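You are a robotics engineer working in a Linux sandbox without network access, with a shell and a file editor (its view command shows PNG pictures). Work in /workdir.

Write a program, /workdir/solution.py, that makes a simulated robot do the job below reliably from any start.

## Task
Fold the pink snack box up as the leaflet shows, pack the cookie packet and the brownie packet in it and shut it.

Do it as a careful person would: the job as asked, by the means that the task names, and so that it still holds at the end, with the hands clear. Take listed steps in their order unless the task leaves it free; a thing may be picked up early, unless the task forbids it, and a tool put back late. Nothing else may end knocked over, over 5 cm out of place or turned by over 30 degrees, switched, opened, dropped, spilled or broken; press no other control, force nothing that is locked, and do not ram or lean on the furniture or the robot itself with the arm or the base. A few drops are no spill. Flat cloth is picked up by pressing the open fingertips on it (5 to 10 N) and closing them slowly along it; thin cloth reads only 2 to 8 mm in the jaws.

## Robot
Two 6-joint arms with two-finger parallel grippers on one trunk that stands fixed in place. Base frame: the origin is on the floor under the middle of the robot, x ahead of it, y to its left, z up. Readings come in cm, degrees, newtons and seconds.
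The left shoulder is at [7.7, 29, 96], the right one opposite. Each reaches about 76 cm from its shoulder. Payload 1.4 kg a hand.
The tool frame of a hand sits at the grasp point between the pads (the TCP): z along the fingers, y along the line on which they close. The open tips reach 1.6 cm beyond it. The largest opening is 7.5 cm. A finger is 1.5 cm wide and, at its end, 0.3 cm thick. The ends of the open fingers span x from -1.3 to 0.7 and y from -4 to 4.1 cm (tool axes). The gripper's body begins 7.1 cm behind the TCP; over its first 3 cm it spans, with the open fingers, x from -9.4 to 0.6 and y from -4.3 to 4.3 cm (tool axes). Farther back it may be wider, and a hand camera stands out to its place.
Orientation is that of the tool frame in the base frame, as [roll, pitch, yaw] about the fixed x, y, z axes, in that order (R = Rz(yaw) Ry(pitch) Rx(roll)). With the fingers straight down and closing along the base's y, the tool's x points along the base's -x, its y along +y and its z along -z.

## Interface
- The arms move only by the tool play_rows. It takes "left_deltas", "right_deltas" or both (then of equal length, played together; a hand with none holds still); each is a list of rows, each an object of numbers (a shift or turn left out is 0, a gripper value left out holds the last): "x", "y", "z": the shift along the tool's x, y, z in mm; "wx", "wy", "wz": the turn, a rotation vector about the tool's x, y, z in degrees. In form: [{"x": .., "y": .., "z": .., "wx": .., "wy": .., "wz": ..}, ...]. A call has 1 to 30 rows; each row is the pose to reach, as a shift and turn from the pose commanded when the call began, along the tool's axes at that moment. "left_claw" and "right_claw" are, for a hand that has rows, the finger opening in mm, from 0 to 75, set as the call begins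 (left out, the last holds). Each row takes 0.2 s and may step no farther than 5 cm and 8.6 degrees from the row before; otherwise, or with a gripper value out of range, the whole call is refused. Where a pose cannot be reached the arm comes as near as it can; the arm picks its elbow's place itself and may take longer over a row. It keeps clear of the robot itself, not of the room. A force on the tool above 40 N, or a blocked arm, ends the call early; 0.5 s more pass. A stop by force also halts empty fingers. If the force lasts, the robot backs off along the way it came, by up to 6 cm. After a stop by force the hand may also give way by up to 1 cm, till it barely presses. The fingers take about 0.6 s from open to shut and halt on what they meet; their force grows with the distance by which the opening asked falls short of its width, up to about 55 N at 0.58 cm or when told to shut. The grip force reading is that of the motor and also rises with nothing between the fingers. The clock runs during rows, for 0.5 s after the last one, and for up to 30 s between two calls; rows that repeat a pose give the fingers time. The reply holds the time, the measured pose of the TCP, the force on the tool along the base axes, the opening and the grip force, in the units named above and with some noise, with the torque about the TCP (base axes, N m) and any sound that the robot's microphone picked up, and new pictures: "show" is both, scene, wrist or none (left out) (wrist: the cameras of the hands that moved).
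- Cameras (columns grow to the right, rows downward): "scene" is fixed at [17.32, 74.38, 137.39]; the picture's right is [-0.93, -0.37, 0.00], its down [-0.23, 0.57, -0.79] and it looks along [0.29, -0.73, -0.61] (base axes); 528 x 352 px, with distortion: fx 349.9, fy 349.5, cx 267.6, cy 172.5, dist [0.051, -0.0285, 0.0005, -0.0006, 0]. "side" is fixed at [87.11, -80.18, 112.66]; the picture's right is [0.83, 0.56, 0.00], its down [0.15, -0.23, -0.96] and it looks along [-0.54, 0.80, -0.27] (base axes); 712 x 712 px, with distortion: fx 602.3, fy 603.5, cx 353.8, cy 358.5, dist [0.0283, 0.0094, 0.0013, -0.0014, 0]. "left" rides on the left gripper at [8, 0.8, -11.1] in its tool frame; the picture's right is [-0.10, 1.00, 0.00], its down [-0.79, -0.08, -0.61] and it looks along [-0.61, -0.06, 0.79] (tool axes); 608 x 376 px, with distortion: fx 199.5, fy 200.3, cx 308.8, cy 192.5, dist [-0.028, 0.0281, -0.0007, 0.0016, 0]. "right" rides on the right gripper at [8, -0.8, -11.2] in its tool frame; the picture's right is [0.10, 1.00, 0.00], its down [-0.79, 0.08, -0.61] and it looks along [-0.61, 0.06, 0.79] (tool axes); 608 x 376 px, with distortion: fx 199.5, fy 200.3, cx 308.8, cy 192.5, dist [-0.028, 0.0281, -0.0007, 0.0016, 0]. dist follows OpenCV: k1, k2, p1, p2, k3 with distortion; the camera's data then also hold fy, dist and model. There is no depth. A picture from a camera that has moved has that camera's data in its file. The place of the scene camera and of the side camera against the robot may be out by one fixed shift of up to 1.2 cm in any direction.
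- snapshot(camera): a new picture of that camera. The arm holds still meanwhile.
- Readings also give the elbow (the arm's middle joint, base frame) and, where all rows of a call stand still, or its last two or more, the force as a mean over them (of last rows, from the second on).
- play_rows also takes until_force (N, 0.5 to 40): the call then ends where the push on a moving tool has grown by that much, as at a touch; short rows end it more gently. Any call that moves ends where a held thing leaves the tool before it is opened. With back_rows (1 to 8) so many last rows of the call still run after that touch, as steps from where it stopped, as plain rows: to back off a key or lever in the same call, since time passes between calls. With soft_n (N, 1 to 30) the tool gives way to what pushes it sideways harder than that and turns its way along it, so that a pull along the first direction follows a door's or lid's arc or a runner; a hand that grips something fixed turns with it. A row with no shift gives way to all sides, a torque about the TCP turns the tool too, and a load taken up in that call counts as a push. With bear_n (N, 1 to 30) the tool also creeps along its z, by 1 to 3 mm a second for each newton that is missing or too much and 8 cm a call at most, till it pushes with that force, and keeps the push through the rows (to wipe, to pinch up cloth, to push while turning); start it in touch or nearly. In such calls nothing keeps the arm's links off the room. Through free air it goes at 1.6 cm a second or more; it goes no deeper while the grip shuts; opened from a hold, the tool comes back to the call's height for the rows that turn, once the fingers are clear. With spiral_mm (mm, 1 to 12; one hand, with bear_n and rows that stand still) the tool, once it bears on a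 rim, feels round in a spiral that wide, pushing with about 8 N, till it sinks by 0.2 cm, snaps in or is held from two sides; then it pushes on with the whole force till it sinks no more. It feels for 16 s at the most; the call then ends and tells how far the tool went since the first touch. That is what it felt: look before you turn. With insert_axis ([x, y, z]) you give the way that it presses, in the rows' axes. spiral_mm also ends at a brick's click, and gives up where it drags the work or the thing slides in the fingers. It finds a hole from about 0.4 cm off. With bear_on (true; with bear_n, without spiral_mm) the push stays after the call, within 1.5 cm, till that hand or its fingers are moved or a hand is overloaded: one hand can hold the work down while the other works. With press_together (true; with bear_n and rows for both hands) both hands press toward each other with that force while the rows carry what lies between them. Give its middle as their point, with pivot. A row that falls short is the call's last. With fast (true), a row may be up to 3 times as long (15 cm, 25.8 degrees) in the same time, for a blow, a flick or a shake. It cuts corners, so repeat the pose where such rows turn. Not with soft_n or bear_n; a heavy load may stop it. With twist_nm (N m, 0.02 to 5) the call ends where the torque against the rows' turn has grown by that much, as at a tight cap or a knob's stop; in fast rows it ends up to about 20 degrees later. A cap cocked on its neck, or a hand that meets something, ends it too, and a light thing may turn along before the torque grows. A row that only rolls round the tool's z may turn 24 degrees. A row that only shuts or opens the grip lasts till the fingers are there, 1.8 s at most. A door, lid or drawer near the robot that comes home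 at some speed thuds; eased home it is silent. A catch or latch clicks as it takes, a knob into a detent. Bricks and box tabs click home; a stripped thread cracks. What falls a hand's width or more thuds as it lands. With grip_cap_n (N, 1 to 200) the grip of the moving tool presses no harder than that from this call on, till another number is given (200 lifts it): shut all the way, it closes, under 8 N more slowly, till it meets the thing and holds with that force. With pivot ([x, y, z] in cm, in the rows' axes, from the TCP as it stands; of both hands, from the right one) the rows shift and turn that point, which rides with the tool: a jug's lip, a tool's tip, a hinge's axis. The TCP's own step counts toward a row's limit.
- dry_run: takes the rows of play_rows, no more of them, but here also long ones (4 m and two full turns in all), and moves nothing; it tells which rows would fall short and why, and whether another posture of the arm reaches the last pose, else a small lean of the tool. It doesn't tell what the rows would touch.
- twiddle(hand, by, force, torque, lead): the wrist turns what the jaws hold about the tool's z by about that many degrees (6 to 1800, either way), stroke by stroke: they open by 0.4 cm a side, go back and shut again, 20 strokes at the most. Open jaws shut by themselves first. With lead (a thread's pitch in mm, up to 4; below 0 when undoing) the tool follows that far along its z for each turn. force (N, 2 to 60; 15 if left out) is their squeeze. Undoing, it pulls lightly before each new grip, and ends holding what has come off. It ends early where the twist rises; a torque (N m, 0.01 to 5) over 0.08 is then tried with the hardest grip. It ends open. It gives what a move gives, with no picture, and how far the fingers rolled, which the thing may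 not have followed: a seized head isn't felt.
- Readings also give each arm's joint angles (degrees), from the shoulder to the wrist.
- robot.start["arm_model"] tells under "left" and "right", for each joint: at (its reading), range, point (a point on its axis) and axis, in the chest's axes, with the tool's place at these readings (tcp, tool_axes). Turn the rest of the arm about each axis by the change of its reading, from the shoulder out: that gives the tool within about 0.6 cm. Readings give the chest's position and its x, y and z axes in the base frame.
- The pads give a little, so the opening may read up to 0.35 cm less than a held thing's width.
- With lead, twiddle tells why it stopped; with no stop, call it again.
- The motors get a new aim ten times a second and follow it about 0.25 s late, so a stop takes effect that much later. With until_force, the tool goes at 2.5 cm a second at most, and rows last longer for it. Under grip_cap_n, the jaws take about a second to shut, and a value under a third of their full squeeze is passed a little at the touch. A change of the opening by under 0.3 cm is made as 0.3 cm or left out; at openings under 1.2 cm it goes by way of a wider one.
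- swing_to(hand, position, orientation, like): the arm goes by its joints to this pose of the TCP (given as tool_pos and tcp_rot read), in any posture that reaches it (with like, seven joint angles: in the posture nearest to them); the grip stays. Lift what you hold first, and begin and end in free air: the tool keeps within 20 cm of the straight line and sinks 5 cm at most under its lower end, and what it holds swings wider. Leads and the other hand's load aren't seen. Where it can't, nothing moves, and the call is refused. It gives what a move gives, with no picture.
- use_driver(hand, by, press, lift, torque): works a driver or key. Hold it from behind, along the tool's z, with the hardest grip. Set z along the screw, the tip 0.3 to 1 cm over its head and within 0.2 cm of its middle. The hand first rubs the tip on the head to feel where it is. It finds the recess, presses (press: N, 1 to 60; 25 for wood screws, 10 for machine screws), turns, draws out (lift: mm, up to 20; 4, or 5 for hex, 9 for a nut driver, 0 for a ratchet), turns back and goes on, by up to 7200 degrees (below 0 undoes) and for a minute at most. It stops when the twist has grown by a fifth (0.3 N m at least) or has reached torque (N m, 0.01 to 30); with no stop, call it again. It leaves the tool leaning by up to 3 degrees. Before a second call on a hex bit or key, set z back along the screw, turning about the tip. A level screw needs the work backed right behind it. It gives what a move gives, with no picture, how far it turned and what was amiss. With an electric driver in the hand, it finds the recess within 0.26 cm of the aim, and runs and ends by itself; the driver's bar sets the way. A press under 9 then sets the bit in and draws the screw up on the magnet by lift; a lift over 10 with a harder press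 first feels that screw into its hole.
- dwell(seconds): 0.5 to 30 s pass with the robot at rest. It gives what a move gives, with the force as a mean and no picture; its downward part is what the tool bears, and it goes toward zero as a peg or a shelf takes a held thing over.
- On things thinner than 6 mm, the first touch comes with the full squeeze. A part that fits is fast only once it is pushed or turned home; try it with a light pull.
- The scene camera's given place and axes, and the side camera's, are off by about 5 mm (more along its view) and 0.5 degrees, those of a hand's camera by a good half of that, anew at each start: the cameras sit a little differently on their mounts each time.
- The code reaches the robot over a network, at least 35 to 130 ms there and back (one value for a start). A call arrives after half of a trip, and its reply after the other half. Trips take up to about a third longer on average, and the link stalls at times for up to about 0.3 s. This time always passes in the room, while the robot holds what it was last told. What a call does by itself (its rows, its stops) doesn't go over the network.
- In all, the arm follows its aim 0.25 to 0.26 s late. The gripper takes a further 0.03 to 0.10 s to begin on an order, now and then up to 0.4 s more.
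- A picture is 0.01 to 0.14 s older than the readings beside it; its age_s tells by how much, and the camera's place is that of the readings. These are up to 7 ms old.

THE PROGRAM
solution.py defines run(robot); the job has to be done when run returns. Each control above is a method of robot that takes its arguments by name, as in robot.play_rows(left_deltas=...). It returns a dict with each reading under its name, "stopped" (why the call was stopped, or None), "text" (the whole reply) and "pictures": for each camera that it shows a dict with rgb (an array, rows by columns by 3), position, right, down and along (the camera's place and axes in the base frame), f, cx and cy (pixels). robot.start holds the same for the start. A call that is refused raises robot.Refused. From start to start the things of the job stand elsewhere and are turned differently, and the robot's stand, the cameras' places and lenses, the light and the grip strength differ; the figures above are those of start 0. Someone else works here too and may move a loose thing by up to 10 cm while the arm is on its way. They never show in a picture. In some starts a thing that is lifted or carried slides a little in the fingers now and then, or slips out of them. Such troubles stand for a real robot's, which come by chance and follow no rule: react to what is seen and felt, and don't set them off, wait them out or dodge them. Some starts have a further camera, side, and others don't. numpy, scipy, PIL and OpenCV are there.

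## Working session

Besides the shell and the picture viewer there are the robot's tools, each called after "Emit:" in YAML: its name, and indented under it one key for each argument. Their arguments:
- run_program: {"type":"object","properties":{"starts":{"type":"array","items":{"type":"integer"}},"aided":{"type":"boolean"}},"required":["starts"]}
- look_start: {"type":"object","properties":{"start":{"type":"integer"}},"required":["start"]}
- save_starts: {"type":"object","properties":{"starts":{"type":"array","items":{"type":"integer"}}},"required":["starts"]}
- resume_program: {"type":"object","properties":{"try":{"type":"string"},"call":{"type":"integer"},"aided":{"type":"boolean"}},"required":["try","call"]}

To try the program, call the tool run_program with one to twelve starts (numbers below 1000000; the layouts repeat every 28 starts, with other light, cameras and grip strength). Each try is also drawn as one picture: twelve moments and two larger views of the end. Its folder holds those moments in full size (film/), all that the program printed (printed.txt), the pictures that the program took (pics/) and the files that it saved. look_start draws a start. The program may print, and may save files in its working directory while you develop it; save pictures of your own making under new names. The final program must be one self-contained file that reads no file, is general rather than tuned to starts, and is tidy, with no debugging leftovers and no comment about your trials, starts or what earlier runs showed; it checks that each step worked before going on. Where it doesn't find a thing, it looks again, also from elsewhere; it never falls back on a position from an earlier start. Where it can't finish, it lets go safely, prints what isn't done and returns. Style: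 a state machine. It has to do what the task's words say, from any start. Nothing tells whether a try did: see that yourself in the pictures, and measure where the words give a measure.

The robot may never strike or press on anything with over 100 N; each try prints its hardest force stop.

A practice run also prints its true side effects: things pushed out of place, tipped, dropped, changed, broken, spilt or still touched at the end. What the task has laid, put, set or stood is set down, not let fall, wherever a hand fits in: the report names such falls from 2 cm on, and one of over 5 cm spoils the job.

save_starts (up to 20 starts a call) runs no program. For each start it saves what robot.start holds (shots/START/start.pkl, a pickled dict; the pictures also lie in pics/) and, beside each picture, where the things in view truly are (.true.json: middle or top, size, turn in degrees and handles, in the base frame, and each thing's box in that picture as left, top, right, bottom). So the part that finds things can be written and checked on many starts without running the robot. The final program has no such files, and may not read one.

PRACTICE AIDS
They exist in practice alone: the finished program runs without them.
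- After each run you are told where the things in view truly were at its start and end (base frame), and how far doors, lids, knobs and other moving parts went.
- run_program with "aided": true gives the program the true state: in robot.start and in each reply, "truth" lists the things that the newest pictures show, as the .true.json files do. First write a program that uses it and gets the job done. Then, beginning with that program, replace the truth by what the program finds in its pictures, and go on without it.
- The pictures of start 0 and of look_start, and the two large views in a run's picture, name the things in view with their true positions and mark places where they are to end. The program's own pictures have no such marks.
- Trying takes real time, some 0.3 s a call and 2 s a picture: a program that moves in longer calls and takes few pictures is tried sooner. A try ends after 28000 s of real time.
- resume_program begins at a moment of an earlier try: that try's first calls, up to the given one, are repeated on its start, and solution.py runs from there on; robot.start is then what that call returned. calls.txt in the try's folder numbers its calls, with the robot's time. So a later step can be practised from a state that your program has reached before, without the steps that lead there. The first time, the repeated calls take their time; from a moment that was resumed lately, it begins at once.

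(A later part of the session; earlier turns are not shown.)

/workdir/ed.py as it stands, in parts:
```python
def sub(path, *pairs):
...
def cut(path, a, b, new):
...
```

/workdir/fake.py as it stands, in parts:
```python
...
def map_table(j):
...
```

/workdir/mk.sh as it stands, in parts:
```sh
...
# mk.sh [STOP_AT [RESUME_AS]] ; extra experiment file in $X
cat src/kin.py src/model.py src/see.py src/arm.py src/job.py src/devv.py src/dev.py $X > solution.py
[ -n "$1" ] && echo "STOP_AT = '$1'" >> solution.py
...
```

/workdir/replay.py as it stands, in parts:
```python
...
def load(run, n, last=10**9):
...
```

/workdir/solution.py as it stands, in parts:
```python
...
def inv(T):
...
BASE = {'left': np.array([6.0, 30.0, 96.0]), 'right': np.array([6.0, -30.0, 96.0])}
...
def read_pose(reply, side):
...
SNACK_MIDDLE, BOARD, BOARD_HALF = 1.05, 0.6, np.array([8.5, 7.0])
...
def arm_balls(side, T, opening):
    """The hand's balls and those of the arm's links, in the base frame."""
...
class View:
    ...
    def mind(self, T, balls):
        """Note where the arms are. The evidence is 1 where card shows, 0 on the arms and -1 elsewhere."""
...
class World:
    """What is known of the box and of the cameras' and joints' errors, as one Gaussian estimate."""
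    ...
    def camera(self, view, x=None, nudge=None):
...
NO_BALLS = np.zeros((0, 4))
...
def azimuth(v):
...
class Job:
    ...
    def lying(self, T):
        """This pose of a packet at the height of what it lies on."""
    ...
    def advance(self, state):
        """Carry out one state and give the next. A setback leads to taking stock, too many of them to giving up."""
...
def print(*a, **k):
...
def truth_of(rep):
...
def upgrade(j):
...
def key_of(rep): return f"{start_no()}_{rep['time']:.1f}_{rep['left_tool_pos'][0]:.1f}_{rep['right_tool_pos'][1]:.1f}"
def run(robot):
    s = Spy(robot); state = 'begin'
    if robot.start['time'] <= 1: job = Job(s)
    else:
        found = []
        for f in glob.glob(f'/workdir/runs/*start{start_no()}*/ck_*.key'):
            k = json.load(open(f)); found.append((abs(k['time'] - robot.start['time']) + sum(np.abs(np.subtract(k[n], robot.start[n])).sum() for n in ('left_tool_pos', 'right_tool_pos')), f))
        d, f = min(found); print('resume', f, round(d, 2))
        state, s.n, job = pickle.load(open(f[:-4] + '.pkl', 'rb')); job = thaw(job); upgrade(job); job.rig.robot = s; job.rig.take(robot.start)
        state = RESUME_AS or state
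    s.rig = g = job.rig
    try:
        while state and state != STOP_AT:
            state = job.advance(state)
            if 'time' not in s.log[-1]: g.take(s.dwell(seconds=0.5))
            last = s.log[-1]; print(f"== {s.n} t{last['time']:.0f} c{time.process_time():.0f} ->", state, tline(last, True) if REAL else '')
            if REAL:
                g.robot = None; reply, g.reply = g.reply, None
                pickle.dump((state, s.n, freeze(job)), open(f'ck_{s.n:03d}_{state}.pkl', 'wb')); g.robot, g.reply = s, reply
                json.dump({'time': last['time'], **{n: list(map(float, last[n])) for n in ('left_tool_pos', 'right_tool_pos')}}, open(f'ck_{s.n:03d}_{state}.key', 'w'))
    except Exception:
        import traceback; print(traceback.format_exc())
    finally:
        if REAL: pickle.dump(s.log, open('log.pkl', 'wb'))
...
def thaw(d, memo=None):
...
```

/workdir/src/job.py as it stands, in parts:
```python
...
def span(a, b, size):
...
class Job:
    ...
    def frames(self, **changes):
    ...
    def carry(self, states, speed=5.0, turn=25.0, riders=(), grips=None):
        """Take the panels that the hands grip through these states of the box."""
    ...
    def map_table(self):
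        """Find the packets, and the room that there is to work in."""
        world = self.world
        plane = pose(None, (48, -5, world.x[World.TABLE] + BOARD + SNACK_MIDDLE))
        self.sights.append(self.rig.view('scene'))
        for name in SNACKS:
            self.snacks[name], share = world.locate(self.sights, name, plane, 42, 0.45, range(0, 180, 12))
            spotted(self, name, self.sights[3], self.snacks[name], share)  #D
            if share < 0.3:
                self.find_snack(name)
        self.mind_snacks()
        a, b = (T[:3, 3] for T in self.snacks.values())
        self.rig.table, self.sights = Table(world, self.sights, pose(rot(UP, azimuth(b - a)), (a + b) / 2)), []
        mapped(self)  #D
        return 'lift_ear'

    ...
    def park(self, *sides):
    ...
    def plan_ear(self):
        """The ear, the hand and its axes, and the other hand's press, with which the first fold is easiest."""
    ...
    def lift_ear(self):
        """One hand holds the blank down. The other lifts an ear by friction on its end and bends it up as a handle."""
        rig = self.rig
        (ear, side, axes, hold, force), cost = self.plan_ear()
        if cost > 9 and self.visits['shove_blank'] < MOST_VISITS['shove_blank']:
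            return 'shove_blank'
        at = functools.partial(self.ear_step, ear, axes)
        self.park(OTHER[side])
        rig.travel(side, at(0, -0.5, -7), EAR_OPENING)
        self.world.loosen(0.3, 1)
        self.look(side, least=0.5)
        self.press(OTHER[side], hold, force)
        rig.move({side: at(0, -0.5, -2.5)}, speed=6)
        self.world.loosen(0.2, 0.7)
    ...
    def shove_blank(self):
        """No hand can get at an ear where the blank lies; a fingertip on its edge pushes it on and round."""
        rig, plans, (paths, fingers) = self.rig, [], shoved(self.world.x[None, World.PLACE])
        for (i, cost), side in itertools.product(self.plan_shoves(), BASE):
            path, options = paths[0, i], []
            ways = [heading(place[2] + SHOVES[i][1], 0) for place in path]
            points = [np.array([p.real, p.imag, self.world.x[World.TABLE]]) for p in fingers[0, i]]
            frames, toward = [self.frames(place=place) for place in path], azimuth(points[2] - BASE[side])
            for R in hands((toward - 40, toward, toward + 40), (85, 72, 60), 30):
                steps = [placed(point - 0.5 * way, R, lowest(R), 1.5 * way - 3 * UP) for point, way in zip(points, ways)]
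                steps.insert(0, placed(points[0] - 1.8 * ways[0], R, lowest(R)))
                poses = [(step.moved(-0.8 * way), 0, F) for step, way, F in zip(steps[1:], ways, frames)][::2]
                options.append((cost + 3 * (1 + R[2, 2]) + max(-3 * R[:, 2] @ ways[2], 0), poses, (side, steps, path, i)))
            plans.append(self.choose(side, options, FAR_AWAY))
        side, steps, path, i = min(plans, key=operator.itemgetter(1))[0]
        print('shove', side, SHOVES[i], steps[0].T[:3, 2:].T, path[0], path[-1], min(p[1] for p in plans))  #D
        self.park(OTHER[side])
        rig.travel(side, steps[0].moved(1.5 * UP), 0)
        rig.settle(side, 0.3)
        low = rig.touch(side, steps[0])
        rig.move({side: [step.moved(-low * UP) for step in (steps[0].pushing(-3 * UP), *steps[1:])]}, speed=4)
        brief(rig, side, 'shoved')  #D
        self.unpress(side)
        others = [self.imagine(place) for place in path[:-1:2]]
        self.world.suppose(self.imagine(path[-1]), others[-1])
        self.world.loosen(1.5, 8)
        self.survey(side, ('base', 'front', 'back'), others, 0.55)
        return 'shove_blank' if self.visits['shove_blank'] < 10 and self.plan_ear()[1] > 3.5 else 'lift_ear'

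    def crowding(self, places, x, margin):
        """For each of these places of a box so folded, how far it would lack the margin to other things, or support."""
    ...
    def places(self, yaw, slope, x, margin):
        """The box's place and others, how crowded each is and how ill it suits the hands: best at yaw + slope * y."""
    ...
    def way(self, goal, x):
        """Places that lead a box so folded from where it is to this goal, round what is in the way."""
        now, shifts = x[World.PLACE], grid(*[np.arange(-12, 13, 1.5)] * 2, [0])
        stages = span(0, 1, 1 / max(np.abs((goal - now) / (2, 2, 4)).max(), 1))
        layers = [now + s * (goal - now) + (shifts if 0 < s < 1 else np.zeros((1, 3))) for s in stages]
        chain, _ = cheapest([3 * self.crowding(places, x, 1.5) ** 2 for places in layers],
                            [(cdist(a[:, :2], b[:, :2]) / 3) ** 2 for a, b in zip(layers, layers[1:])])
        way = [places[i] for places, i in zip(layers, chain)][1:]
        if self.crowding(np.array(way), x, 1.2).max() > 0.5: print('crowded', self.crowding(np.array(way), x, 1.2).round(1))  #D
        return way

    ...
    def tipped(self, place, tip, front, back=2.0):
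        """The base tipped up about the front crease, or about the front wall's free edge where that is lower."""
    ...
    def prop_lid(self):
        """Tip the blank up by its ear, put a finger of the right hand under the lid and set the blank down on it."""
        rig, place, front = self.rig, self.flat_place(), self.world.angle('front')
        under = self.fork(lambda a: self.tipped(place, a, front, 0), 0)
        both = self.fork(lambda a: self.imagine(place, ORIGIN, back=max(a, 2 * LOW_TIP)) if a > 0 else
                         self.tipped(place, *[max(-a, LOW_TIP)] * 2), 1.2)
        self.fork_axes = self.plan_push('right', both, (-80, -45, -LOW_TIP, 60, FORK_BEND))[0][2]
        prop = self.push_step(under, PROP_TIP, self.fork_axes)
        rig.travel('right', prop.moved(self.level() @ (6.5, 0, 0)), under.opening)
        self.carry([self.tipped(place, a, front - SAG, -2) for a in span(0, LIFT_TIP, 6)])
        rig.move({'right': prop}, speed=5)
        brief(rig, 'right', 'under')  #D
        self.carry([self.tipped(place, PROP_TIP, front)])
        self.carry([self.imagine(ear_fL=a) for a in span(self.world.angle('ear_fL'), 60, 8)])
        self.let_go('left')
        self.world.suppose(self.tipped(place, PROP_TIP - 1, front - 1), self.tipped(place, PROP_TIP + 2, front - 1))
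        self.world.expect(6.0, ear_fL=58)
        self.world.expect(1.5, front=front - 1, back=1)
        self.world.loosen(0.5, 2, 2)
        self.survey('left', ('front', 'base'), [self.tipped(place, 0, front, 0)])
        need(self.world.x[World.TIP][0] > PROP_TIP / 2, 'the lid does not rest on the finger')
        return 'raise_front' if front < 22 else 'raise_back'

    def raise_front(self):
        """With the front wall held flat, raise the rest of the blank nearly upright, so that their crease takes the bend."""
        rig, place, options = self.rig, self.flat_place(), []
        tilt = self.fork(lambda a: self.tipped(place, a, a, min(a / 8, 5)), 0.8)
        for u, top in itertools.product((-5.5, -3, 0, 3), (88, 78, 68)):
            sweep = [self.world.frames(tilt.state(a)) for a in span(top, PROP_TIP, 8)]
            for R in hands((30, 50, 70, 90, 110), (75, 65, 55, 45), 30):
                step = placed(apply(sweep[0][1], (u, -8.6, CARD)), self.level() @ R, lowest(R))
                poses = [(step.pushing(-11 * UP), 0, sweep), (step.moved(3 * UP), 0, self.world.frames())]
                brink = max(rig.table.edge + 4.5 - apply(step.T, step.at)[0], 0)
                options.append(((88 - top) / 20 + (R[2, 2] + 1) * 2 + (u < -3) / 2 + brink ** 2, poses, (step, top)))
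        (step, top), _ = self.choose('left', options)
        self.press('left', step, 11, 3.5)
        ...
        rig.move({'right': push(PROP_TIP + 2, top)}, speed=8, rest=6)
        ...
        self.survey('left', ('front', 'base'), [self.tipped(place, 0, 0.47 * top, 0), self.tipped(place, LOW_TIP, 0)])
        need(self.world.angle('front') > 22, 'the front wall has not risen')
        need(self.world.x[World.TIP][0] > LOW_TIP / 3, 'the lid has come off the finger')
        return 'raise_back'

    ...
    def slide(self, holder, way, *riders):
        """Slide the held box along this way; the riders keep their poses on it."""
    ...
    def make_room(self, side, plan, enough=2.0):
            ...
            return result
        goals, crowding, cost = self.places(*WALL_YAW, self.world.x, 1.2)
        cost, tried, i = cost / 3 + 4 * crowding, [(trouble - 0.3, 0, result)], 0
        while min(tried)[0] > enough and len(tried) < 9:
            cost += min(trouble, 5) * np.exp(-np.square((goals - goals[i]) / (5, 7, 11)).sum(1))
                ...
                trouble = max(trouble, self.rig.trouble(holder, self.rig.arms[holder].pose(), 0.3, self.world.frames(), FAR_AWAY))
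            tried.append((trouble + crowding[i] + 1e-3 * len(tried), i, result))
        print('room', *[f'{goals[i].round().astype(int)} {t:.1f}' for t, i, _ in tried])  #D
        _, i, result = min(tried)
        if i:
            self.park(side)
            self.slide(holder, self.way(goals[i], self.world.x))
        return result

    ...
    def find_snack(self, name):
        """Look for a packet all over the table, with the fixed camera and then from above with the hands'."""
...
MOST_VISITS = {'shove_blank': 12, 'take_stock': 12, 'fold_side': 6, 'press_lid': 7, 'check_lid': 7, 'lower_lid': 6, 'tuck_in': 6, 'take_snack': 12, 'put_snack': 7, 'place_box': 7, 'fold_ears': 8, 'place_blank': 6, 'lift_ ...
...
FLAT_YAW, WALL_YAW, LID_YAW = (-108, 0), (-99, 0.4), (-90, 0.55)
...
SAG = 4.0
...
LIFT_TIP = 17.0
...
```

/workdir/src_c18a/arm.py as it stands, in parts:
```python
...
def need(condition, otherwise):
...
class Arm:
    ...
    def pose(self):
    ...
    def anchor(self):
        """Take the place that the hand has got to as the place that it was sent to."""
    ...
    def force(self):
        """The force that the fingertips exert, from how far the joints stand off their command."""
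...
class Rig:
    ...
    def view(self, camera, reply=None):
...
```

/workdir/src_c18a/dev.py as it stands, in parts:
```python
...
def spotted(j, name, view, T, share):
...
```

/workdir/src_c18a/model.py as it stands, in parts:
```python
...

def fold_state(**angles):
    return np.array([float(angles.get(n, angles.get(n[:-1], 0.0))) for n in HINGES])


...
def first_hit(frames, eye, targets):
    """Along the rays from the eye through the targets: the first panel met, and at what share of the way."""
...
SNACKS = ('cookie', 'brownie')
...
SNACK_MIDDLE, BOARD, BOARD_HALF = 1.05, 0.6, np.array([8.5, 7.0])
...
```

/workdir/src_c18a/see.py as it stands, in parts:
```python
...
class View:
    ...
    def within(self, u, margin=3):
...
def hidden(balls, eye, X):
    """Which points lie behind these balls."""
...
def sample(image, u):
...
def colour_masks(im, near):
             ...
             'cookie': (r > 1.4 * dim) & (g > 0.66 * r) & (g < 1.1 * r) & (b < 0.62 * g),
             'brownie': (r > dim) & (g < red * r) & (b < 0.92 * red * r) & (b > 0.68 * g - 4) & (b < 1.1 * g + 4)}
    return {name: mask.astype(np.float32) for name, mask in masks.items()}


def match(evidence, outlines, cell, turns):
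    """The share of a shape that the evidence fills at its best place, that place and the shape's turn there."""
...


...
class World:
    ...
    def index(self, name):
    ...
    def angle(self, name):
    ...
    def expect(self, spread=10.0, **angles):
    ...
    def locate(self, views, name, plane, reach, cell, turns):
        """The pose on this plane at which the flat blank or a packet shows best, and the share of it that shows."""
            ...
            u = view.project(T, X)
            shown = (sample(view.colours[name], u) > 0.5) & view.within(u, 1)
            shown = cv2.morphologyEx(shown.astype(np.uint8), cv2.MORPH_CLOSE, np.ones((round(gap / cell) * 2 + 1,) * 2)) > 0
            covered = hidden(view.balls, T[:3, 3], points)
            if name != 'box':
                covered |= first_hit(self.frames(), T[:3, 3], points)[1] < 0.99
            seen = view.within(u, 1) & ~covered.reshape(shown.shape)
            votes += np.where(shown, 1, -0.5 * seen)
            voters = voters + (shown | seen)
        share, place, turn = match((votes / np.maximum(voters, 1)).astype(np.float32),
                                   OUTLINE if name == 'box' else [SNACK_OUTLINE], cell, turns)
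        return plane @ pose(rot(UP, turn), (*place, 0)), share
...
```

```bash
cd /workdir; cp -r src src_c19a; cat > e1.py <<'E'
from ed import *
sub(V, """             'brownie': (r > dim) & (g < red * r) & (b < 0.92 * red * r) & (b > 0.68 * g - 4) & (b < 1.1 * g + 4)}
""", """             'brownie': (r > dim) & (g < red * r) & (b < 0.92 * red * r) & (b > 0.68 * g - 4) & (b < 1.1 * g + 4),
             'glossy': near & (r > dim) & (g < 0.66 * r) & (b < 0.67 * r) & (b > 0.68 * g - 4) & (b < 1.18 * g + 4)}
""",
"""            shown = (sample(view.colours[name], u) > 0.5) & view.within(u, 1)
            shown = cv2.morphologyEx(shown.astype(np.uint8), cv2.MORPH_CLOSE, np.ones((round(gap / cell) * 2 + 1,) * 2)) > 0
            covered = hidden(view.balls, T[:3, 3], points)
            if name != 'box':
                covered |= first_hit(self.frames(), T[:3, 3], points)[1] < 0.99
            seen = view.within(u, 1) & ~covered.reshape(shown.shape)
""", """            shown, glossy = ((sample(view.colours[colour], u) > 0.5) & view.within(u, 1) for colour in (name, 'glossy'))
            covered = hidden(view.balls, T[:3, 3], points).reshape(shown.shape)
            if name != 'box':
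                card = first_hit(self.frames(), T[:3, 3], points)[1].reshape(shown.shape)
                covered |= card < 0.99
                if name == 'brownie':
                    shown = grown(shown, glossy & np.isinf(card))
            shown = cv2.morphologyEx(shown.astype(np.uint8), cv2.MORPH_CLOSE, np.ones((round(gap / cell) * 2 + 1,) * 2)) > 0
            seen = view.within(u, 1) & ~covered
""",
"""        share, place, turn = match((votes / np.maximum(voters, 1)).astype(np.float32),
""", """        share, place, turn = match((votes / np.maximum(voters, 1) * (X[..., 0] > NEAREST)).astype(np.float32),
""",
"""def match(evidence,""", '''def grown(sure, likely):
    """The sure pixels, and the patches of likely ones that hold a fair share of them."""
    labels = cv2.connectedComponents((sure | likely).astype(np.uint8))[1]
    return sure | (np.bincount(labels.ravel(), sure.ravel()) > 0.08 * np.bincount(labels.ravel()))[labels]


def match(evidence,''')
sub(J, """        self.sights.append(self.rig.view('scene'))
        for name in SNACKS:
            self.snacks[name], share = world.locate(self.sights, name, plane, 42, 0.45, range(0, 180, 12))
            spotted(self, name, self.sights[3], self.snacks[name], share)  #D
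            if share < 0.3:
                self.find_snack(name)
""", """        self.park('left')
        self.sights.append(self.rig.view('scene'))
        seek = lambda name, T, reach: world.locate(self.sights, name, T, reach, 0.45, range(0, 180, 12))
        pairs = []
        for name, other in itertools.permutations(SNACKS):
            T, share = seek(name, plane, 42)
            pairs.append({name: (T, share), other: seek(other, T, 18)})
        for name, (T, share) in max(pairs, key=lambda pair: min(share for _, share in pair.values())).items():
            self.snacks[name] = T
            spotted(self, name, self.sights[-1], self.snacks[name], share)  #D
            if share < 0.3:
                self.find_snack(name)
""",
"""        a, b = (T[:3, 3] for T in self.snacks.values())
""", """        a, b = (T[:3, 3] for T in self.snacks.values())
        need(np.linalg.norm(b - a) < 2 * BOARD_HALF[0] or self.visits['map_table'] > 2, 'the packets do not show side by side')
""",
'"""Find the packets, and the room that there is to work in."""', '"""Find the two packets, which share a board, and the room that there is to work in."""',
"""        if cost > 9 and self.visits['shove_blank'] < MOST_VISITS['shove_blank']:
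""", """        if cost > max(9, 2 * self.visits['shove_blank']) and self.visits['shove_blank'] < MOST_VISITS['shove_blank']:
""",
"""        return 'shove_blank' if self.visits['shove_blank'] < 10 and self.plan_ear()[1] > 3.5 else 'lift_ear'
""", """        shoves = self.visits['shove_blank']
        return 'shove_blank' if shoves < 10 and self.plan_ear()[1] > max(3.5, 2 * shoves - 2) else 'lift_ear'
""",
"""self.crowding(places, x, 1.5) ** 2""", """self.crowding(places, x, 2.3) ** 2""",
"""        self.carry([self.tipped(place, a, front - SAG, -2) for a in span(0, LIFT_TIP, 6)])
""", """        self.carry([self.tipped(place, a, 0.75 * front - SAG, -2) for a in span(0, LIFT_TIP, 6)])
""",
"""        need(self.world.angle('front') > 22, 'the front wall has not risen')
""", """        if self.world.angle('front') < -8:    # it cannot be; the wall shows edge-on
            self.world.expect(8.0, front=0.42 * top)
        need(self.world.angle('front') > 22, 'the front wall has not risen')
""",
"""        goals, crowding, cost = self.places(*WALL_YAW, self.world.x, 1.2)
        cost, tried, i = cost / 3 + 4 * crowding, [(trouble - 0.3, 0, result)], 0
""", """        goals, crowding, cost = self.places(*WALL_YAW, self.world.x, 2.0)
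        cost, tried, i = cost / 3 + 4 * crowding, [(trouble - 0.3, 0, result, None)], 0
""",
"""            tried.append((trouble + crowding[i] + 1e-3 * len(tried), i, result))
""", """            way = self.way(goals[i], self.world.x)
            nearer = max(self.crowding(np.array(way), self.world.x, 2.0).max() - crowding[0], 0)
            tried.append((trouble + 3 * nearer + len(way) / 10 + 1e-3 * len(tried), i, result, way))
""",
"for t, i, _ in tried])  #D", "for t, i, *_ in tried])  #D",
"""        _, i, result = min(tried)
        if i:
            self.park(side)
            self.slide(holder, self.way(goals[i], self.world.x))
""", """        _, i, result, way = min(tried)
        if i:
            self.park(side)
            self.slide(holder, way)
""")
E
python3 e1.py; grep -n "BOARD_HALF" src/*.py | head -3; sed -n '/^    def begin/,/^    def calibrate/p' src/job.py | head -5; sed -n 1,22p src/kin.py; sed -n 1,8p src/see.py; sed -n 1,8p src/model.py; sed -n 1,6p src/arm.py; sed -n 100,131p src/dev.py; cat src/devv.py
```

```text
src/job.py:357:        need(np.linalg.norm(b - a) < 2 * BOARD_HALF[0] or self.visits['map_table'] > 2, 'the packets do not show side by side')
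src/model.py:149:SNACK_MIDDLE, BOARD, BOARD_HALF = 1.05, 0.6, np.array([8.5, 7.0])
src/see.py:463:        beside = np.abs(apply(inv(board), X)[..., :2]) - BOARD_HALF
    def begin(self):
        self.sights = [self.rig.view(camera, self.rig.reply if camera in self.rig.reply.get('pictures', ()) else None) for camera in CAMERAS]
        return 'find_blank'

    def find_blank(self):
import collections
import contextlib
import functools
import itertools
import math
import operator
import time

import cv2
import numpy as np
from scipy.spatial.distance import cdist
from scipy.spatial.transform import Rotation

UP = np.array([0.0, 0.0, 1.0])


def unit(v):
    v = np.asarray(v, float)
    return v / np.linalg.norm(v)


def cos(deg):


# ---------------------------------------------------------------- seeing
class View:
    """One picture with its lens, and the images that edges are sought in."""

    def __init__(self, name, picture):
        self.name, self.rgb = name, np.ascontiguousarray(picture['rgb'][..., :3])


# ---------------------------------------------------------------- the box
# Box frame: x along the long walls, y toward the lid, z up from the table; cm.
CARD = 0.26
HALF_X, HALF_Y, WALL = 8.83, 6.15, 5.33




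# ---------------------------------------------------------------- moving
STIFFNESS = np.array([80.0, 80.0, 80.0, 10.0, 10.0, 10.0]) * math.pi / 180    # N m per degree
FRICTION = np.array([0.3, 0.95, 0.85, 0.8, 0.72, 0.75])                       # degrees of lag
SWEEP = np.array([1.0, 1.0, 0.8, 0.5, 0.4, 0.25])                             # how far each joint carries the hand
            state = job.advance(state)
            if 'time' not in s.log[-1]: g.take(s.dwell(seconds=0.5))
            last = s.log[-1]; print(f"== {s.n} t{last['time']:.0f} c{time.process_time():.0f} ->", state, tline(last, True) if REAL else '')
            if REAL:
                g.robot = None; reply, g.reply = g.reply, None
                pickle.dump((state, s.n, freeze(job)), open(f'ck_{s.n:03d}_{state}.pkl', 'wb')); g.robot, g.reply = s, reply
                json.dump({'time': last['time'], **{n: list(map(float, last[n])) for n in ('left_tool_pos', 'right_tool_pos')}}, open(f'ck_{s.n:03d}_{state}.key', 'w'))
    except Exception:
        import traceback; print(traceback.format_exc())
    finally:
        if REAL: pickle.dump(s.log, open('log.pkl', 'wb'))
def freeze(o, memo=None):
    memo = {} if memo is None else memo
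    if type(o).__name__ in ('Job', 'Rig', 'Arm', 'World', 'Step', 'Table'):
        if id(o) not in memo:
            memo[id(o)] = d = {'__class': type(o).__name__}; d.update({k: freeze(v, memo) if k not in ('views', 'sights') else [] for k, v in o.__dict__.items()})
        return memo[id(o)]
    if type(o).__name__ == 'Cargo': return {'__cargo': {k: freeze(v, memo) for k, v in o._asdict().items()}}
    if isinstance(o, collections.Counter): return o
    if type(o).__name__ == 'Roll': return {'__roll': tuple(o)}
    return {k: freeze(v, memo) for k, v in o.items()} if isinstance(o, dict) else o
def thaw(d, memo=None):
    memo = {} if memo is None else memo
    if isinstance(d, dict) and '__class' in d:
        if id(d) not in memo:
            memo[id(d)] = o = object.__new__(globals()[d['__class']]); o.__dict__.update({k: thaw(v, memo) for k, v in d.items() if k != '__class'})
        return memo[id(d)]
    if isinstance(d, dict) and '__cargo' in d: return Cargo(**thaw(d['__cargo'], memo))
    if isinstance(d, collections.Counter): return d
    if isinstance(d, dict) and '__roll' in d: return Roll(*d['__roll'])
    return {k: thaw(v, memo) for k, v in d.items()} if isinstance(d, dict) else d
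STOP_AT = RESUME_AS = None
def overlay(W, view, scale=2, x=None):
    T = W.camera(view, x); fr = W.frames(x); im = cv2.resize(view.rgb, None, fx=scale, fy=scale, interpolation=cv2.INTER_CUBIC)
    rim = W.rim(view, T, fr, (W.x if x is None else x)[W.FOLD])
    if len(rim.point):
        d, found = W.seek(view, rim, np.full(len(rim.point), 3.0))
        for a, g_, b_, f, dd in zip(rim.pixel, rim.gap, rim.band, found, d):
            cv2.circle(im, tuple(int(v) for v in (a+0.5)*scale), 2 if scale > 1 else 1, ((0,255,0) if g_ else (0,0,255) if b_ else (0,255,255)) if f and abs(dd) < 1.6 else ((255,0,0) if g_ or b_ else (255,160,0)), -1)
    return im
```

```bash
cd /workdir; sed -i 's/^SNACK_MIDDLE, BOARD, BOARD_HALF = .*/&\nNEAREST = 22.0    # nothing that is sought lies nearer to the robot/' src/model.py; cat > build.py <<'E'
"""Builds the final, clean solution.py from src/."""
import re
text = ''.join(open(f'src/{n}.py').read() for n in ('kin', 'model', 'see', 'arm', 'job'))
text = ''.join(l for l in text.splitlines(True) if not l.rstrip().endswith('#D'))
text = text.replace('import time\n', '')
for name in ('slack', 'fold_state'):
    text, n = re.subn(r'(?ms)^def %s\(.*?\n\n\n(?=\S)|^def %s\(.*?\n(?=\n\n)' % (name, name), '', text, 1)
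    assert n == 1, name
text += '''

def run(robot):
    job, state = Job(robot), 'begin'
    while state:
        state = job.advance(state)
'''
text = re.sub(r'\n{4,}', '\n\n\n', text)
open('solution.py', 'w').write(text)
E
python3 build.py; head -5 solution.py; python3 - <<'E'
import ast,re,builtins,symtable
src=open('/workdir/solution.py').read(); t=ast.parse(src)
names=[n for n in ast.walk(t) if isinstance(n,ast.Name)]
loads={n.id for n in names if isinstance(n.ctx,ast.Load)}|{n.attr for n in ast.walk(t) if isinstance(n,ast.Attribute) and isinstance(n.ctx,ast.Load)}|{n.value for n in ast.walk(t) if isinstance(n,ast.Constant) and isinstance(n.value,str)}
defs={n.name for n in ast.walk(t) if isinstance(n,(ast.FunctionDef,ast.ClassDef))}|{n.id for n in names if isinstance(n.ctx,ast.Store) and n.id.isupper()}|{n.attr for n in ast.walk(t) if isinstance(n,ast.Attribute) and isinstance(n.ctx,ast.Store)}
print('unused',sorted(defs-loads))
ns={}; exec(src,ns)
def walk(s):
    for y in s.get_symbols():
        if y.is_global() and y.is_referenced() and y.get_name() not in ns and not hasattr(builtins,y.get_name()): print('undefined',s.get_name(),y.get_name())
    for c in s.get_children(): walk(c)
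walk(symtable.symtable(src,'s','exec'))
for i,l in enumerate(src.splitlines(),1):
    if 'print(' in l or '#D' in l or 'truth' in l or 'open(' in l: print(i,l)
print(len(src.splitlines()), max(map(len,src.splitlines())))
E
sed -n '/^    def view/,/^    def look/p' src/arm.py; cat fake.py | head -70; cat mk.sh
```

```text
import collections
import contextlib
import functools
import itertools
import math
unused ['__init__', 'anchor', 'run']
undefined top n
undefined top x
undefined top y
undefined top s
undefined top slant
undefined top length
undefined top u
undefined top v
undefined top inward
2198             print('The tabs of a side wall do not click home')
2641         print('Not done:', '; '.join(what for what, undone in left.items() if undone) or 'the last check')
2657             print(f'Setback in {state}: {why}')
2710 228
    def view(self, camera, reply=None):
        view = View(camera, (reply or self.robot.snapshot(camera=camera))['pictures'][camera])
        if camera in BASE:
            arm = self.arms[camera]
            view.joints = arm.joints = solve_arm(camera, view.given @ inv(self.world.lens[camera]))[0]
            view.nudge = arm.faded(arm.joints)
        view.mind(self.world.camera(view), self.balls())
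        return view

    def adopt(self, fit, views):
        self.world.accept(fit, views)
        for view in views:
            if view.name in BASE:
                self.arms[view.name].nudge, self.arms[view.name].nudged_at = view.nudge, view.joints

    def look(self, *cameras, otherwise=()):
# kinematic stand-in: checks that a program runs and that its poses are reachable
import pickle, sys, json, numpy as np, os
os.environ.setdefault('ST', sys.argv[1])
import solution as S
from scipy.spatial.transform import Rotation
RIG=[]
_init=S.Rig.__init__
def init(s,r): _init(s,r); RIG.append(s)
S.Rig.__init__=init
class Fake:
    class Refused(Exception): pass
    def __init__(s,st):
        s.start=pickle.load(open(f'shots/{st}/start.pkl','rb'))
        s.start['truth']=json.load(open(f'shots/{st}/pics/000_scene.true.json'))['things']
        s.r=dict(s.start); s.T={h:S.read_pose(s.r,h) for h in S.BASE}; s.t=0; s.n=0
        s.lens={h:S.inv(s.T[h])@S.View(h,s.r['pictures'][h]).given for h in S.BASE}
    def rep(s):
        for h,T in s.T.items(): s.r[h+'_tool_pos']=T[:3,3].tolist(); s.r[h+'_tcp_rot']=Rotation.from_matrix(T[:3,:3]).as_euler('xyz',degrees=True).tolist()
        s.r['time']=s.t; s.n+=1; return dict(s.r)
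    def play_rows(s,**k):
        P={}
        for h in S.BASE:
            if h+'_deltas' in k:
                P[h]=[s.T[h]@S.pose(S.from_turn([r['wx'],r['wy'],r['wz']]),np.array([r['x'],r['y'],r['z']])/10) for r in k[h+'_deltas']]
                w=min(P[h],key=lambda T:S.slack(h,T))
                if S.slack(h,w)<2: print('call',s.n+1,h,'slack',round(S.slack(h,w),1),S.solve_arm(h,w)[0].round())
                s.T[h]=P[h][-1]; n=len(P[h])
            if h+'_claw' in k: s.r[h+'_gripper_width']=max(k[h+'_claw']/10, 5.0 if k.get('grip_cap_n')==S.SNACK_GRIP else 0.8 if k.get("grip_cap_n") in (20,25,6) else 0.2)
        s.r['text']='click click' if k.get('grip_cap_n')==6 else ''
        g=99;lo=99;sh=99;pk=99
        for i in range(n):
            a,b=(S.arm_balls(h,P[h][i] if h in P else s.T[h],s.r[h+'_gripper_width']) for h in S.BASE)
            g=min(g,(np.linalg.norm(a[:,None,:3]-b[None,:,:3],axis=-1)-a[:,3:]-b[:,3]).min())
            th=RIG[-1].things if RIG else []
            if len(th): pk=min(pk,(S.cdist(np.vstack([a,b])[:,:3],th[:,:3])-th[:,3]-np.vstack([a,b])[:,3:]).min())
            c=np.vstack([a[48:-8],b[48:-8]]); lo=min(lo,(c[:,2]-c[:,3]-76).min())
            sh=min(sh,(np.hypot(np.maximum(c[:,0]-14,0),np.maximum(c[:,2]-89.5,0))-c[:,3]).min())
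        if g<1 or lo<0.5 or sh<1.5 or pk<0.7: print('call',s.n+1,'arms gap %.1f table %.1f shelf %.1f packets %.1f'%(g,lo,sh,pk))
        s.t+=0.2*n+0.6; return s.rep()
    def swing_to(s,hand,position,orientation):
        s.T[hand]=S.pose(Rotation.from_euler('xyz',orientation,degrees=True).as_matrix(),position); return s.rep()
    def snapshot(s,camera):
        p=dict(s.start['pictures'][camera]); p['rgb']=p['rgb']*0; s.t+=0.2
        if camera in S.BASE:
            C=s.T[camera]@s.lens[camera]; p.update(position=C[:3,3],right=C[:3,0],down=C[:3,1],along=C[:3,2])
        s.n+=1; return dict(pictures={camera:p},text='',stopped=None,truth=s.start['truth'])
    def dwell(s,seconds): s.t+=seconds; return s.rep()
S.Arm.give=lambda *a:0
S.Arm.lag=lambda *a:np.zeros(6)
def touch(self,side,step,way=None): self.move({side:step}); return 0.0
S.Rig.touch=touch
S.Rig.look=lambda g,*c,**k:({'share':1.0,'seen':np.full(17,30.),'agreed':np.full(17,30.)},[g.view(x) for x in c])
S.Job.spot=lambda *a:True
import glob
EDGES=[26,30,30,26,31,31,26,26,36,25,21,24,26,37,33,25,26,26,26,26,24,22,23,32,26,32,31,29]
def things(st): return {t['name']:t for f in glob.glob(f'shots/{st}/pics/*.true.json') for t in json.load(open(f))['things']}
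def map_table(j):
    st=int(os.environ['ST'])%28; t=things(st); e=EDGES[st]
    j.snacks={n:S.pose(S.rot(S.UP,t[n+' packet']['yaw']),t[n+' packet']['centre']) for n in S.SNACKS}; j.mind_snacks()
    V=j.sights[:3]
    for v in V[:]:
        fit=j.world.fit([v],12)
        if fit['share']>0.7: j.world.accept(fit,[v])
        else: V.remove(v)
    a,b=(T[:3,3] for T in j.snacks.values())
    tb=j.rig.table=S.Table(j.world,V,S.pose(S.rot(S.UP,S.azimuth(b-a)),(a+b)/2)); print('edge seen',tb.edge,e); tb.edge=e; j.sights=[]
    x,y=np.moveaxis(tb.CELLS,-1,0)
    tb.to_tall=tb.distances((tb.to_tall<0)&((y>22)&(y<62)|(x>e+43)&(y>-20)))
    if os.path.exists(f'fk/table{st}.pkl'): tb.edge,tb.to_tall=pickle.load(open(f'fk/table{st}.pkl','rb'))
    j.world.x[:36]=0; j.world.x[36]=76; b=t['pink snack box']; j.world.x[37:40]=(*b['centre'][:2],b['yaw'])
#!/bin/bash
# mk.sh [STOP_AT [RESUME_AS]] ; extra experiment file in $X
cat src/kin.py src/model.py src/see.py src/arm.py src/job.py src/devv.py src/dev.py $X > solution.py
[ -n "$1" ] && echo "STOP_AT = '$1'" >> solution.py
[ -n "$2" ] && echo "RESUME_AS = '$2'" >> solution.py
python3 -m py_compile solution.py
/workdir/build.py:7: DeprecationWarning: 'count' is passed as positional argument
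  text, n = re.subn(r'(?ms)^def %s\(.*?\n\n\n(?=\S)|^def %s\(.*?\n(?=\n\n)' % (name, name), '', text, 1)
```

```bash
cd /workdir; grep -n "anchor" src/*.py; sed -n 1,63p src/dev.py; sed -n 81,100p src/dev.py
```

```text
src/arm.py:147:    def anchor(self):
import pickle, os, builtins, glob, json
from PIL import Image
np.set_printoptions(precision=2, suppress=True, linewidth=160)
REAL = 'runs' in os.getcwd()
_out = open("out.txt", "w") if REAL else None
def print(*a, **k):
    builtins.print(*a, file=_out, flush=True)
TRUE = {'front wall':'front','back wall':'back','right front ear':'ear_fR','left front ear':'ear_fL','right back ear':'ear_bR','left back ear':'ear_bL','right outer wall':'outerR','left outer wall':'outerL','right wall top':'topR','left wall top':'topL','right inner wall':'innerR','left inner wall':'innerL','lid':'lid','right lid wing':'wingR','left lid wing':'wingL','tuck flap':'tuck'}
def truth_of(rep):
    out = {}
    for t in rep.get('truth') or []:
        n = t['name']
        out['box' if n == 'pink snack box' else TRUE.get(n[15:], n)] = t
    return out
SHORT = lambda k: k.replace('ear_', 'e').replace('outer', 'o').replace('inner', 'i').replace('top', 't').replace('wing', 'w').replace('front', 'F').replace('back', 'B')
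_last = {}
def tline(rep, full=False):
    t = truth_of(rep); b = t.get('box'); now = {SHORT(k): round(t[k]['now']) for k in HINGES if k in t}
    for n in SNACKS:
        p = t.get(n + ' packet')
        if p: now[n[:2]] = f"{p['centre'][0]},{p['centre'][1]},{p['centre'][2]},{p['yaw']:.0f}" + (f",t{p['tilt']}" if p['tilt'] else '')
    if b: now['box'] = f"{b['centre'][0]},{b['centre'][1]},{b['yaw']:.0f}" + (f",t{b['tilt']},z{b['centre'][2]}" if b['tilt'] else '')
    out = ' '.join(f'{k}={v}' for k, v in now.items() if (v != 0 if full else v != _last.get(k, 0)))
    _last.update(now); return out
class Spy:
    def __init__(s, robot): s.robot = robot; s.start = robot.start; s.log = [dict(robot.start, call='start', n=0)]; s.n = 0; s.rig = None
    def __getattr__(s, name):
        if name.startswith('__'): raise AttributeError(name)
        if name == 'Refused': return s.robot.Refused
        def f(**k):
            r = getattr(s.robot, name)(**k); s.n += 1
            e = dict(r, call=name, n=s.n, wall=time.time())
            if s.rig:
                e['cmd'] = {h: a.command.copy() for h, a in s.rig.arms.items()}; e['x'] = s.rig.world.x.copy(); e['P'] = s.rig.world.P.astype('f4') if name == 'snapshot' else None
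                if name == 'snapshot': e['balls'] = s.rig.balls()
            s.log.append(e)
            if r.get('stopped'): print(s.n, 'STOP', r['stopped'])
            for l in r['text'].split('\n'):
                if ('sound' in l or 'heard' in l or 'click' in l or 'thud' in l or 'short' in l) : print(s.n, '  >>', l[:150])
            return r
        return f
def brief(g, h, tag='', at=None):
    if not REAL: return
    a = g.arms[h]; B = g.world.box(); at = a.goal.at if at is None else at; f = lambda v, n: ','.join(f'{x:.{n}f}' for x in v)
    print(g.robot.n, tag, h[0], f(apply(inv(B) @ a.pose(), at), 1), 'F', f(B[:3, :3].T @ a.force(), 0), 'w', round(a.opening, 2), tline(g.reply))
def use_truth(g, spread=2.0):
    for k, t in truth_of(g.reply).items():
        if k in HINGES: g.world.expect(spread if abs(t['now']) > 0.5 else 0.3, **{k: t['now']})
def report(g, fit, views, tag=''):
    if not REAL: return
    W = g.world; t = truth_of(g.robot.log[-1]); b = t.get('box')
    for v in views: Image.fromarray(overlay(W, v, 1)).save(f'o{g.robot.n:03d}_{v.name}.jpg', quality=90)
    err = ' '.join(f"{SHORT(k)}={W.angle(k):.0f}" + (f"/{t[k]['now']:.0f}" if k in t else '') for k in HINGES if W.doubt(k) > 0.4 and (abs(W.angle(k) - t[k]['now']) > 2.5 if k in t else abs(W.angle(k)) > 3))
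    x = W.x[W.PLACE]
    print(g.robot.n, 'look', tag, '+'.join(v.name[0] for v in views), f"{fit['share']:.2f} n{fit['seen'].sum():.0f}", (f"d {x[0]-b['centre'][0]:.1f},{x[1]-b['centre'][1]:.1f},{(x[2]-b['yaw']+180)%360-180:.1f}" if b else f'{x}'), err, f'tip {W.x[40]:.0f}/{b["tilt"] if b else 0}' if W.x[40] > 1 else '')
def explain(j, side, cost, poses, other):
    import sys
    poses = [(*p, other)[:4] for p in poses]; tr = [j.rig.trouble(side, *p) for p in poses]; n = int(np.argmax(tr)); T, w, F, other = poses[n]; who = sys._getframe(1)
    while who.f_code.co_name in ('choose', 'plan_push', 'pusher', '<lambda>', 'make_room', 'plan'): who = who.f_back
    if any(a.supposed is not None for a in j.rig.arms.values()) or max(tr) < (1.0 if REAL else float(os.environ.get('TR', 1.2))) or (who.f_code.co_name in ('plan_ear', 'place_blank', 'shove_blank') and cost > 3.9): return
    gaps = j.rig.gaps(side, T, w, F, other); i = np.maximum(ROOM - gaps, 0).argmax(); S_ = T; T = as_step(T).T; b = arm_balls(side, T, w); pg = panel_gaps(F, b)[:, i]
    what = NAMES[pg.argmin()] if pg.min() < gaps[i] + 0.01 else 'table' if b[i, 2] - b[i, 3] - j.world.x[36] < gaps[i] + 0.01 else 'shelf' if b[i, 0] < 25 else 'other'
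    print(' plan', who.f_code.co_name, side[0], f'cost {cost:.1f} worst {n}/{len(poses)} {tr[n]:.1f} strain {j.rig.arms[side].strain(S_):.1f} ball {i} gap {gaps[i]:.1f} {what}', solve_arm(side, T)[0].round().astype(int))
    Image.fromarray(im).save(f'map{start_no()}.png')
def start_no():
    return int(re.findall(r'start(\d+)', os.getcwd())[-1]) if REAL else int(os.environ.get('ST', 21))
import re
VAR = lambda: start_no() // 28
def key_of(rep): return f"{start_no()}_{rep['time']:.1f}_{rep['left_tool_pos'][0]:.1f}_{rep['right_tool_pos'][1]:.1f}"
def run(robot):
    s = Spy(robot); state = 'begin'
    if robot.start['time'] <= 1: job = Job(s)
    else:
        found = []
        for f in glob.glob(f'/workdir/runs/*start{start_no()}*/ck_*.key'):
            k = json.load(open(f)); found.append((abs(k['time'] - robot.start['time']) + sum(np.abs(np.subtract(k[n], robot.start[n])).sum() for n in ('left_tool_pos', 'right_tool_pos')), f))
        d, f = min(found); print('resume', f, round(d, 2))
        state, s.n, job = pickle.load(open(f[:-4] + '.pkl', 'rb')); job = thaw(job); upgrade(job); job.rig.robot = s; job.rig.take(robot.start)
        state = RESUME_AS or state
    s.rig = g = job.rig
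    try:
        while state and state != STOP_AT:
            state = job.advance(state)
```

```bash
cd /workdir; ./mk.sh; cat > t61.py <<'E'
from solution import *
import pickle,glob,sys
class R:
    def __init__(s,e): s.e=e
    def snapshot(s,camera): return s.e
for run,n,name in (('043_start174',258,'brownie'),('043_start174',263,'brownie'),('042_start141',272,'brownie'),('042_start142',245,'brownie'),('040_start137',250,'brownie'),('040_start133',261,'brownie'),('043_start191',253,'brownie'),('043_start179',275,'brownie')):
    cks=[c for c in sorted(glob.glob(f'runs/{run}/ck_*.pkl')) if int(c.split('ck_')[1][:3])<n]
    state,k,job=pickle.load(open(cks[-1],'rb')); job=thaw(job); upgrade(job)
    L=pickle.load(open(f'runs/{run}/log.pkl','rb')); e=L[n]
    if 'right' not in e.get('pictures',{}): print(run,'nopic',[i for i in range(n-3,n+3) if L[i].get('pictures')]); continue
    job.rig.robot=R(e); v=job.rig.view('right'); v.balls=NO_BALLS if 0 else v.balls
    v.mind(job.world.camera(v), np.vstack([arm_balls('right', v.given@inv(job.world.lens['right']), 7.5)]))
    T,s=job.world.locate([v],name,job.snacks[name],17,0.34,range(-90,90,12)); T,s2=job.world.locate([v],name,job.lying(T),8.5,0.15,range(-9,10,3))
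    p=truth_of(e)[name+' packet']; print(run,n,round(s,2),round(s2,2),(T[:3,3]-p['centre']).round(1),round((azimuth(T[:,0])-p['yaw']+90)%180-90))
    del L
E
python3 t61.py
```

```text
043_start174 258 0.63 0.78 [ 0.2 -0.1 -0.2] -3
043_start174 263 0.65 0.77 [ 0.1 -0.1 -0.2] -3
042_start141 272 0.56 0.73 [-1.3 -0.8 -0.2] 2
042_start142 245 0.65 0.72 [-2.6 -2.2  0.1] 3
040_start137 250 0.53 0.75 [-0.3 -0.9 -0.4] 1
040_start133 261 0.56 0.8 [-0.1 -0.9 -0.4] 1
043_start191 253 0.68 0.78 [-2.4 -1.2 -0.1] -6
043_start179 275 0.59 0.83 [-0.1 -0.1 -0.4] 1
```

```bash
cd /workdir; sed -n 143,158p src/arm.py; grep -h "spot\|grip r" runs/043_start191/out.txt runs/042_start142/out.txt | cut -c1-120; grep -n "anchor" fake.py src/*.py replay.py; (timeout 170 python3 fake.py 20 > fk/o20.txt 2>&1 &) ; cat > t62.py <<'E'
from solution import *
import pickle,glob,sys
class R:
    def __init__(s,e): s.e=e
    def snapshot(s,camera): return s.e
    class Refused(Exception): pass
for run in ('043_start176','043_start181','042_start159','043_start173','043_start188'):
    ck=sorted(glob.glob(f'runs/{run}/ck_*map_table.pkl'))[-1]
    state,k,job=pickle.load(open(ck,'rb')); job=thaw(job); upgrade(job)
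    L=pickle.load(open(f'runs/{run}/log.pkl','rb'))[:k+2]; S=[]
    for e in L:
        for cam in e.get('pictures',{}):
            if cam=='side': continue
            job.rig.robot=R(e); v=job.rig.view(cam)
            b=e.get('balls'); b=np.vstack([arm_balls(h,read_pose(e,h),7.5) for h in BASE]) if b is None else b
            v.mind(job.world.camera(v), b); S.append(v)
    world=job.world; plane = pose(None, (48, -5, world.x[World.TABLE] + BOARD + SNACK_MIDDLE))
    seek = lambda name, T, reach: world.locate(S, name, T, reach, 0.45, range(0, 180, 12))
    t={k:v for e in L for k,v in truth_of(e).items()}
    for name, other in itertools.permutations(SNACKS):
        T, share = seek(name, plane, 42); U,s2=seek(other,T,18)
        print(run,len(S),name,round(share,2),(T[:3,3]-t[name+' packet']['centre']).round(1),other,round(s2,2),(U[:3,3]-t[other+' packet']['centre']).round(1))
E
python3 t62.py
```

```text
        """In free air, what is left between the wanted and the reached joint angles is friction."""
        error = self.wanted - self.joints
        self.learnt = np.clip(self.learnt + 0.8 * error * np.array([self.way > 0.8, self.way < -0.8]), -0.8, 0.8)

    def anchor(self):
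        """Take the place that the hand has got to as the place that it was sent to."""
        self.goal = Step(self.pose(), self.goal.force, self.goal.at)
        self.wanted = self.joints_for(self.goal.T)

    def force(self):
        """The force that the fingertips exert, from how far the joints stand off their command."""
        T, J = forward(self.side, self.joints)
        off = solve_arm(self.side, self.command)[0] - self.joints - self.lag(self.joints)
        lever = T[:3, :3] @ self.goal.at / 100
        A = (J[:3] + np.cross(J[3:].T, lever).T).T / STIFFNESS[:, None]
        return np.linalg.lstsq(A, off, rcond=None)[0]
18 spot cookie r 0.44 [-2.2 -0.3 -0.1] 0
18 spot brownie r 0.39 [-1.3 -0.5 -0.1] 0
231 spot cookie r 0.84 [-1.8 -1.  -0.1] -3
233 spot cookie r 0.79 [-2.1 -1.3 -0.1] 3
236 grip r 21.8,8.8,1.7 F 0,0,-0 w 5.26 co=52.0,-15.1,77.6,-107
239 spot cookie r 0.83 [-2.  -0.9  0. ] 2
248 spot cookie r 0.79 [-1.8 -0.4 -0.1] -4
251 spot brownie r 0.65 [-2.4 -1.2 -0.1] -6
253 spot brownie r 0.24 [-3.7 -0.7 -0.1] 0
258 grip r 30.0,5.6,1.5 F 0,-1,1 w 5.33 br=49.3,-23.5,77.6,-108
261 spot brownie r 0.68 [-2.  -0.9 -0.2] -6
270 spot brownie r 0.83 [-1.8 -0.6 -0.1] -3
270 spot cookie r 0.82 [-1.8 -0.2 -0.1] 2
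18 spot cookie r 0.39 [-2.  -0.1 -0. ] -3
18 spot brownie r 0.46 [-1.6 -0.3 -0. ] -3
221 spot cookie r 0.79 [-2.4 -1.3  0.1] 0
223 spot cookie r 0.73 [-2.6 -1.8  0.1] -6
229 grip r 24.2,8.3,1.4 F 0,-1,1 w 5.25 co=51.9,-16.7,77.6,-34
232 spot cookie r 0.77 [-2.  -1.1  0.2] -5
240 spot cookie r 0.80 [-1.4 -0.7  0. ] 2
243 spot brownie r 0.69 [-2.5 -1.8  0.1] 3
245 spot brownie r 0.13 [-3.5 -3.5  0.1] -3
251 grip r 29.1,14.9,1.6 F 0,-0,0 w 5.25 br=59.2,-21.4,77.6,-33
254 spot brownie r 0.65 [-2.2 -0.8  0.5] 2
260 spot brownie r 0.86 [-1.3 -0.8  0. ] -4
260 spot cookie r 0.82 [-1.6 -0.6  0. ] -4
src/arm.py:147:    def anchor(self):
043_start176 10 cookie 0.55 [-1.4  0.7  0. ] brownie 0.53 [-1.1  1.1  0. ]
043_start176 10 brownie 0.54 [-1.2  1.2  0. ] cookie 0.55 [-1.4  0.7  0. ]
043_start181 10 cookie 0.4 [-2.   0.7  0. ] brownie 0.41 [-1.1  1.   0. ]
043_start181 10 brownie 0.41 [-1.2  1.   0. ] cookie 0.42 [-1.8  0.5  0. ]
042_start159 10 cookie 0.24 [-0.9  0.   0.1] brownie 0.51 [-1.3  0.2  0.1]
042_start159 10 brownie 0.52 [-1.5  0.3  0.1] cookie 0.25 [-1.2  0.1  0.1]
043_start173 10 cookie 0.51 [-0.2  2.2  0.3] brownie 0.56 [-0.1  2.4  0.3]
043_start173 10 brownie 0.55 [-0.1  2.4  0.3] cookie 0.53 [-0.3  2.2  0.3]
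043_start188 10 cookie 0.58 [0.6 0.6 0.3] brownie 0.59 [0.4 0.3 0.3]
043_start188 10 brownie 0.57 [0.4 0.6 0.3] cookie 0.6 [0.3 0.3 0.3]
```

```bash
cd /workdir; python3 - <<'E'
from ed import *
cut(A, "    def anchor(self):", "    def force(self):", "")
E
sed -n 143,150p src/arm.py; sleep 20; cat fk/o20.txt | cut -c1-160 | tail -32; pgrep -f fake.py
```

```text
        """In free air, what is left between the wanted and the reached joint angles is friction."""
        error = self.wanted - self.joints
        self.learnt = np.clip(self.learnt + 0.8 * error * np.array([self.way > 0.8, self.way < -0.8]), -0.8, 0.8)

    def force(self):
        """The force that the fingertips exert, from how far the joints stand off their command."""
        T, J = forward(self.side, self.joints)
        off = solve_arm(self.side, self.command)[0] - self.joints - self.lag(self.joints)
== 0 t0 c3 -> find_blank 
== 0 t0 c6 -> calibrate 
== 17 t27 c9 -> map_table 
edge seen 26.0 24
== 17 t27 c13 -> lift_ear 
plan_ear ('ear_fL', 'left') 0.12 [ 0.12  0.   -0.99] holder [ 4.8  -8.73  0.42] [-0.03  0.2  -0.98]
== 34 t60 c15 -> place_blank 
way [ 42.  24. -87.] -> [  38.   21. -108.] 20.6 5.8
place ear_fL left [ 1.   -0.03  0.  ] 85 True 6 6 0.23
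== 45 t75 c18 -> prop_lid 
== 55 t92 c21 -> raise_front 
== 64 t115 c31 -> raise_back 
== 75 t143 c38 -> set_back 
== 86 t179 c50 -> take_front 
== 96 t190 c51 -> fold_ears 
== 113 t226 c67 -> hand_over 
 plan plan_grip l cost 1.4 worst 0/3 1.3 strain 0.0 ball 16 gap -0.4 ear_fL [ 17  38 114  49  61 -50]
== 123 t239 c67 -> fold_ears 
== 140 t278 c85 -> square_back 
== 144 t289 c89 -> fold_side 
way [  38.   21. -108.] -> [ 38.  13. -96.] 12.7 1.7
 plan fold_side r cost 49.0 worst 7/8 48.4 strain 0.0 ball 71 gap -5.0 shelf [ 48  16 144 -17  82  70]
room [  38   21 -108] 48.7 [ 38  23 -88] 1.9
side Roll(flap='innerR', place=-1, tilt=22, camera=-1, lean=22) 32
== 171 t327 c94 -> lock_side 
Setback in lock_side: a side wall has slipped from the fingers
== 174 t332 c94 -> take_stock 
17219
17222
```

```bash
cd /workdir; pkill -f fake.py; ./mk.sh; python3 - <<'E'
s=open('t62.py').read()
s=s[:s.index("    world=job.world")].replace("('043_start176','043_start181','042_start159','043_start173','043_start188')","('043_start176',)")+"    job.sights=S; job.park=lambda *a:None; job.rig.robot=R([e for e in L if 'scene' in e.get('pictures',{})][-1]); print(job.map_table(), {n:T[:3,3] for n,T in job.snacks.items()})\n"
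exec(s)
E
cp -r src src_c19b
```

```text
edge 35.0
lift_ear {'brownie': array([ 54.3 , -11.75,  77.64]), 'cookie': array([ 45.3 , -11.3 ,  77.64])}
```

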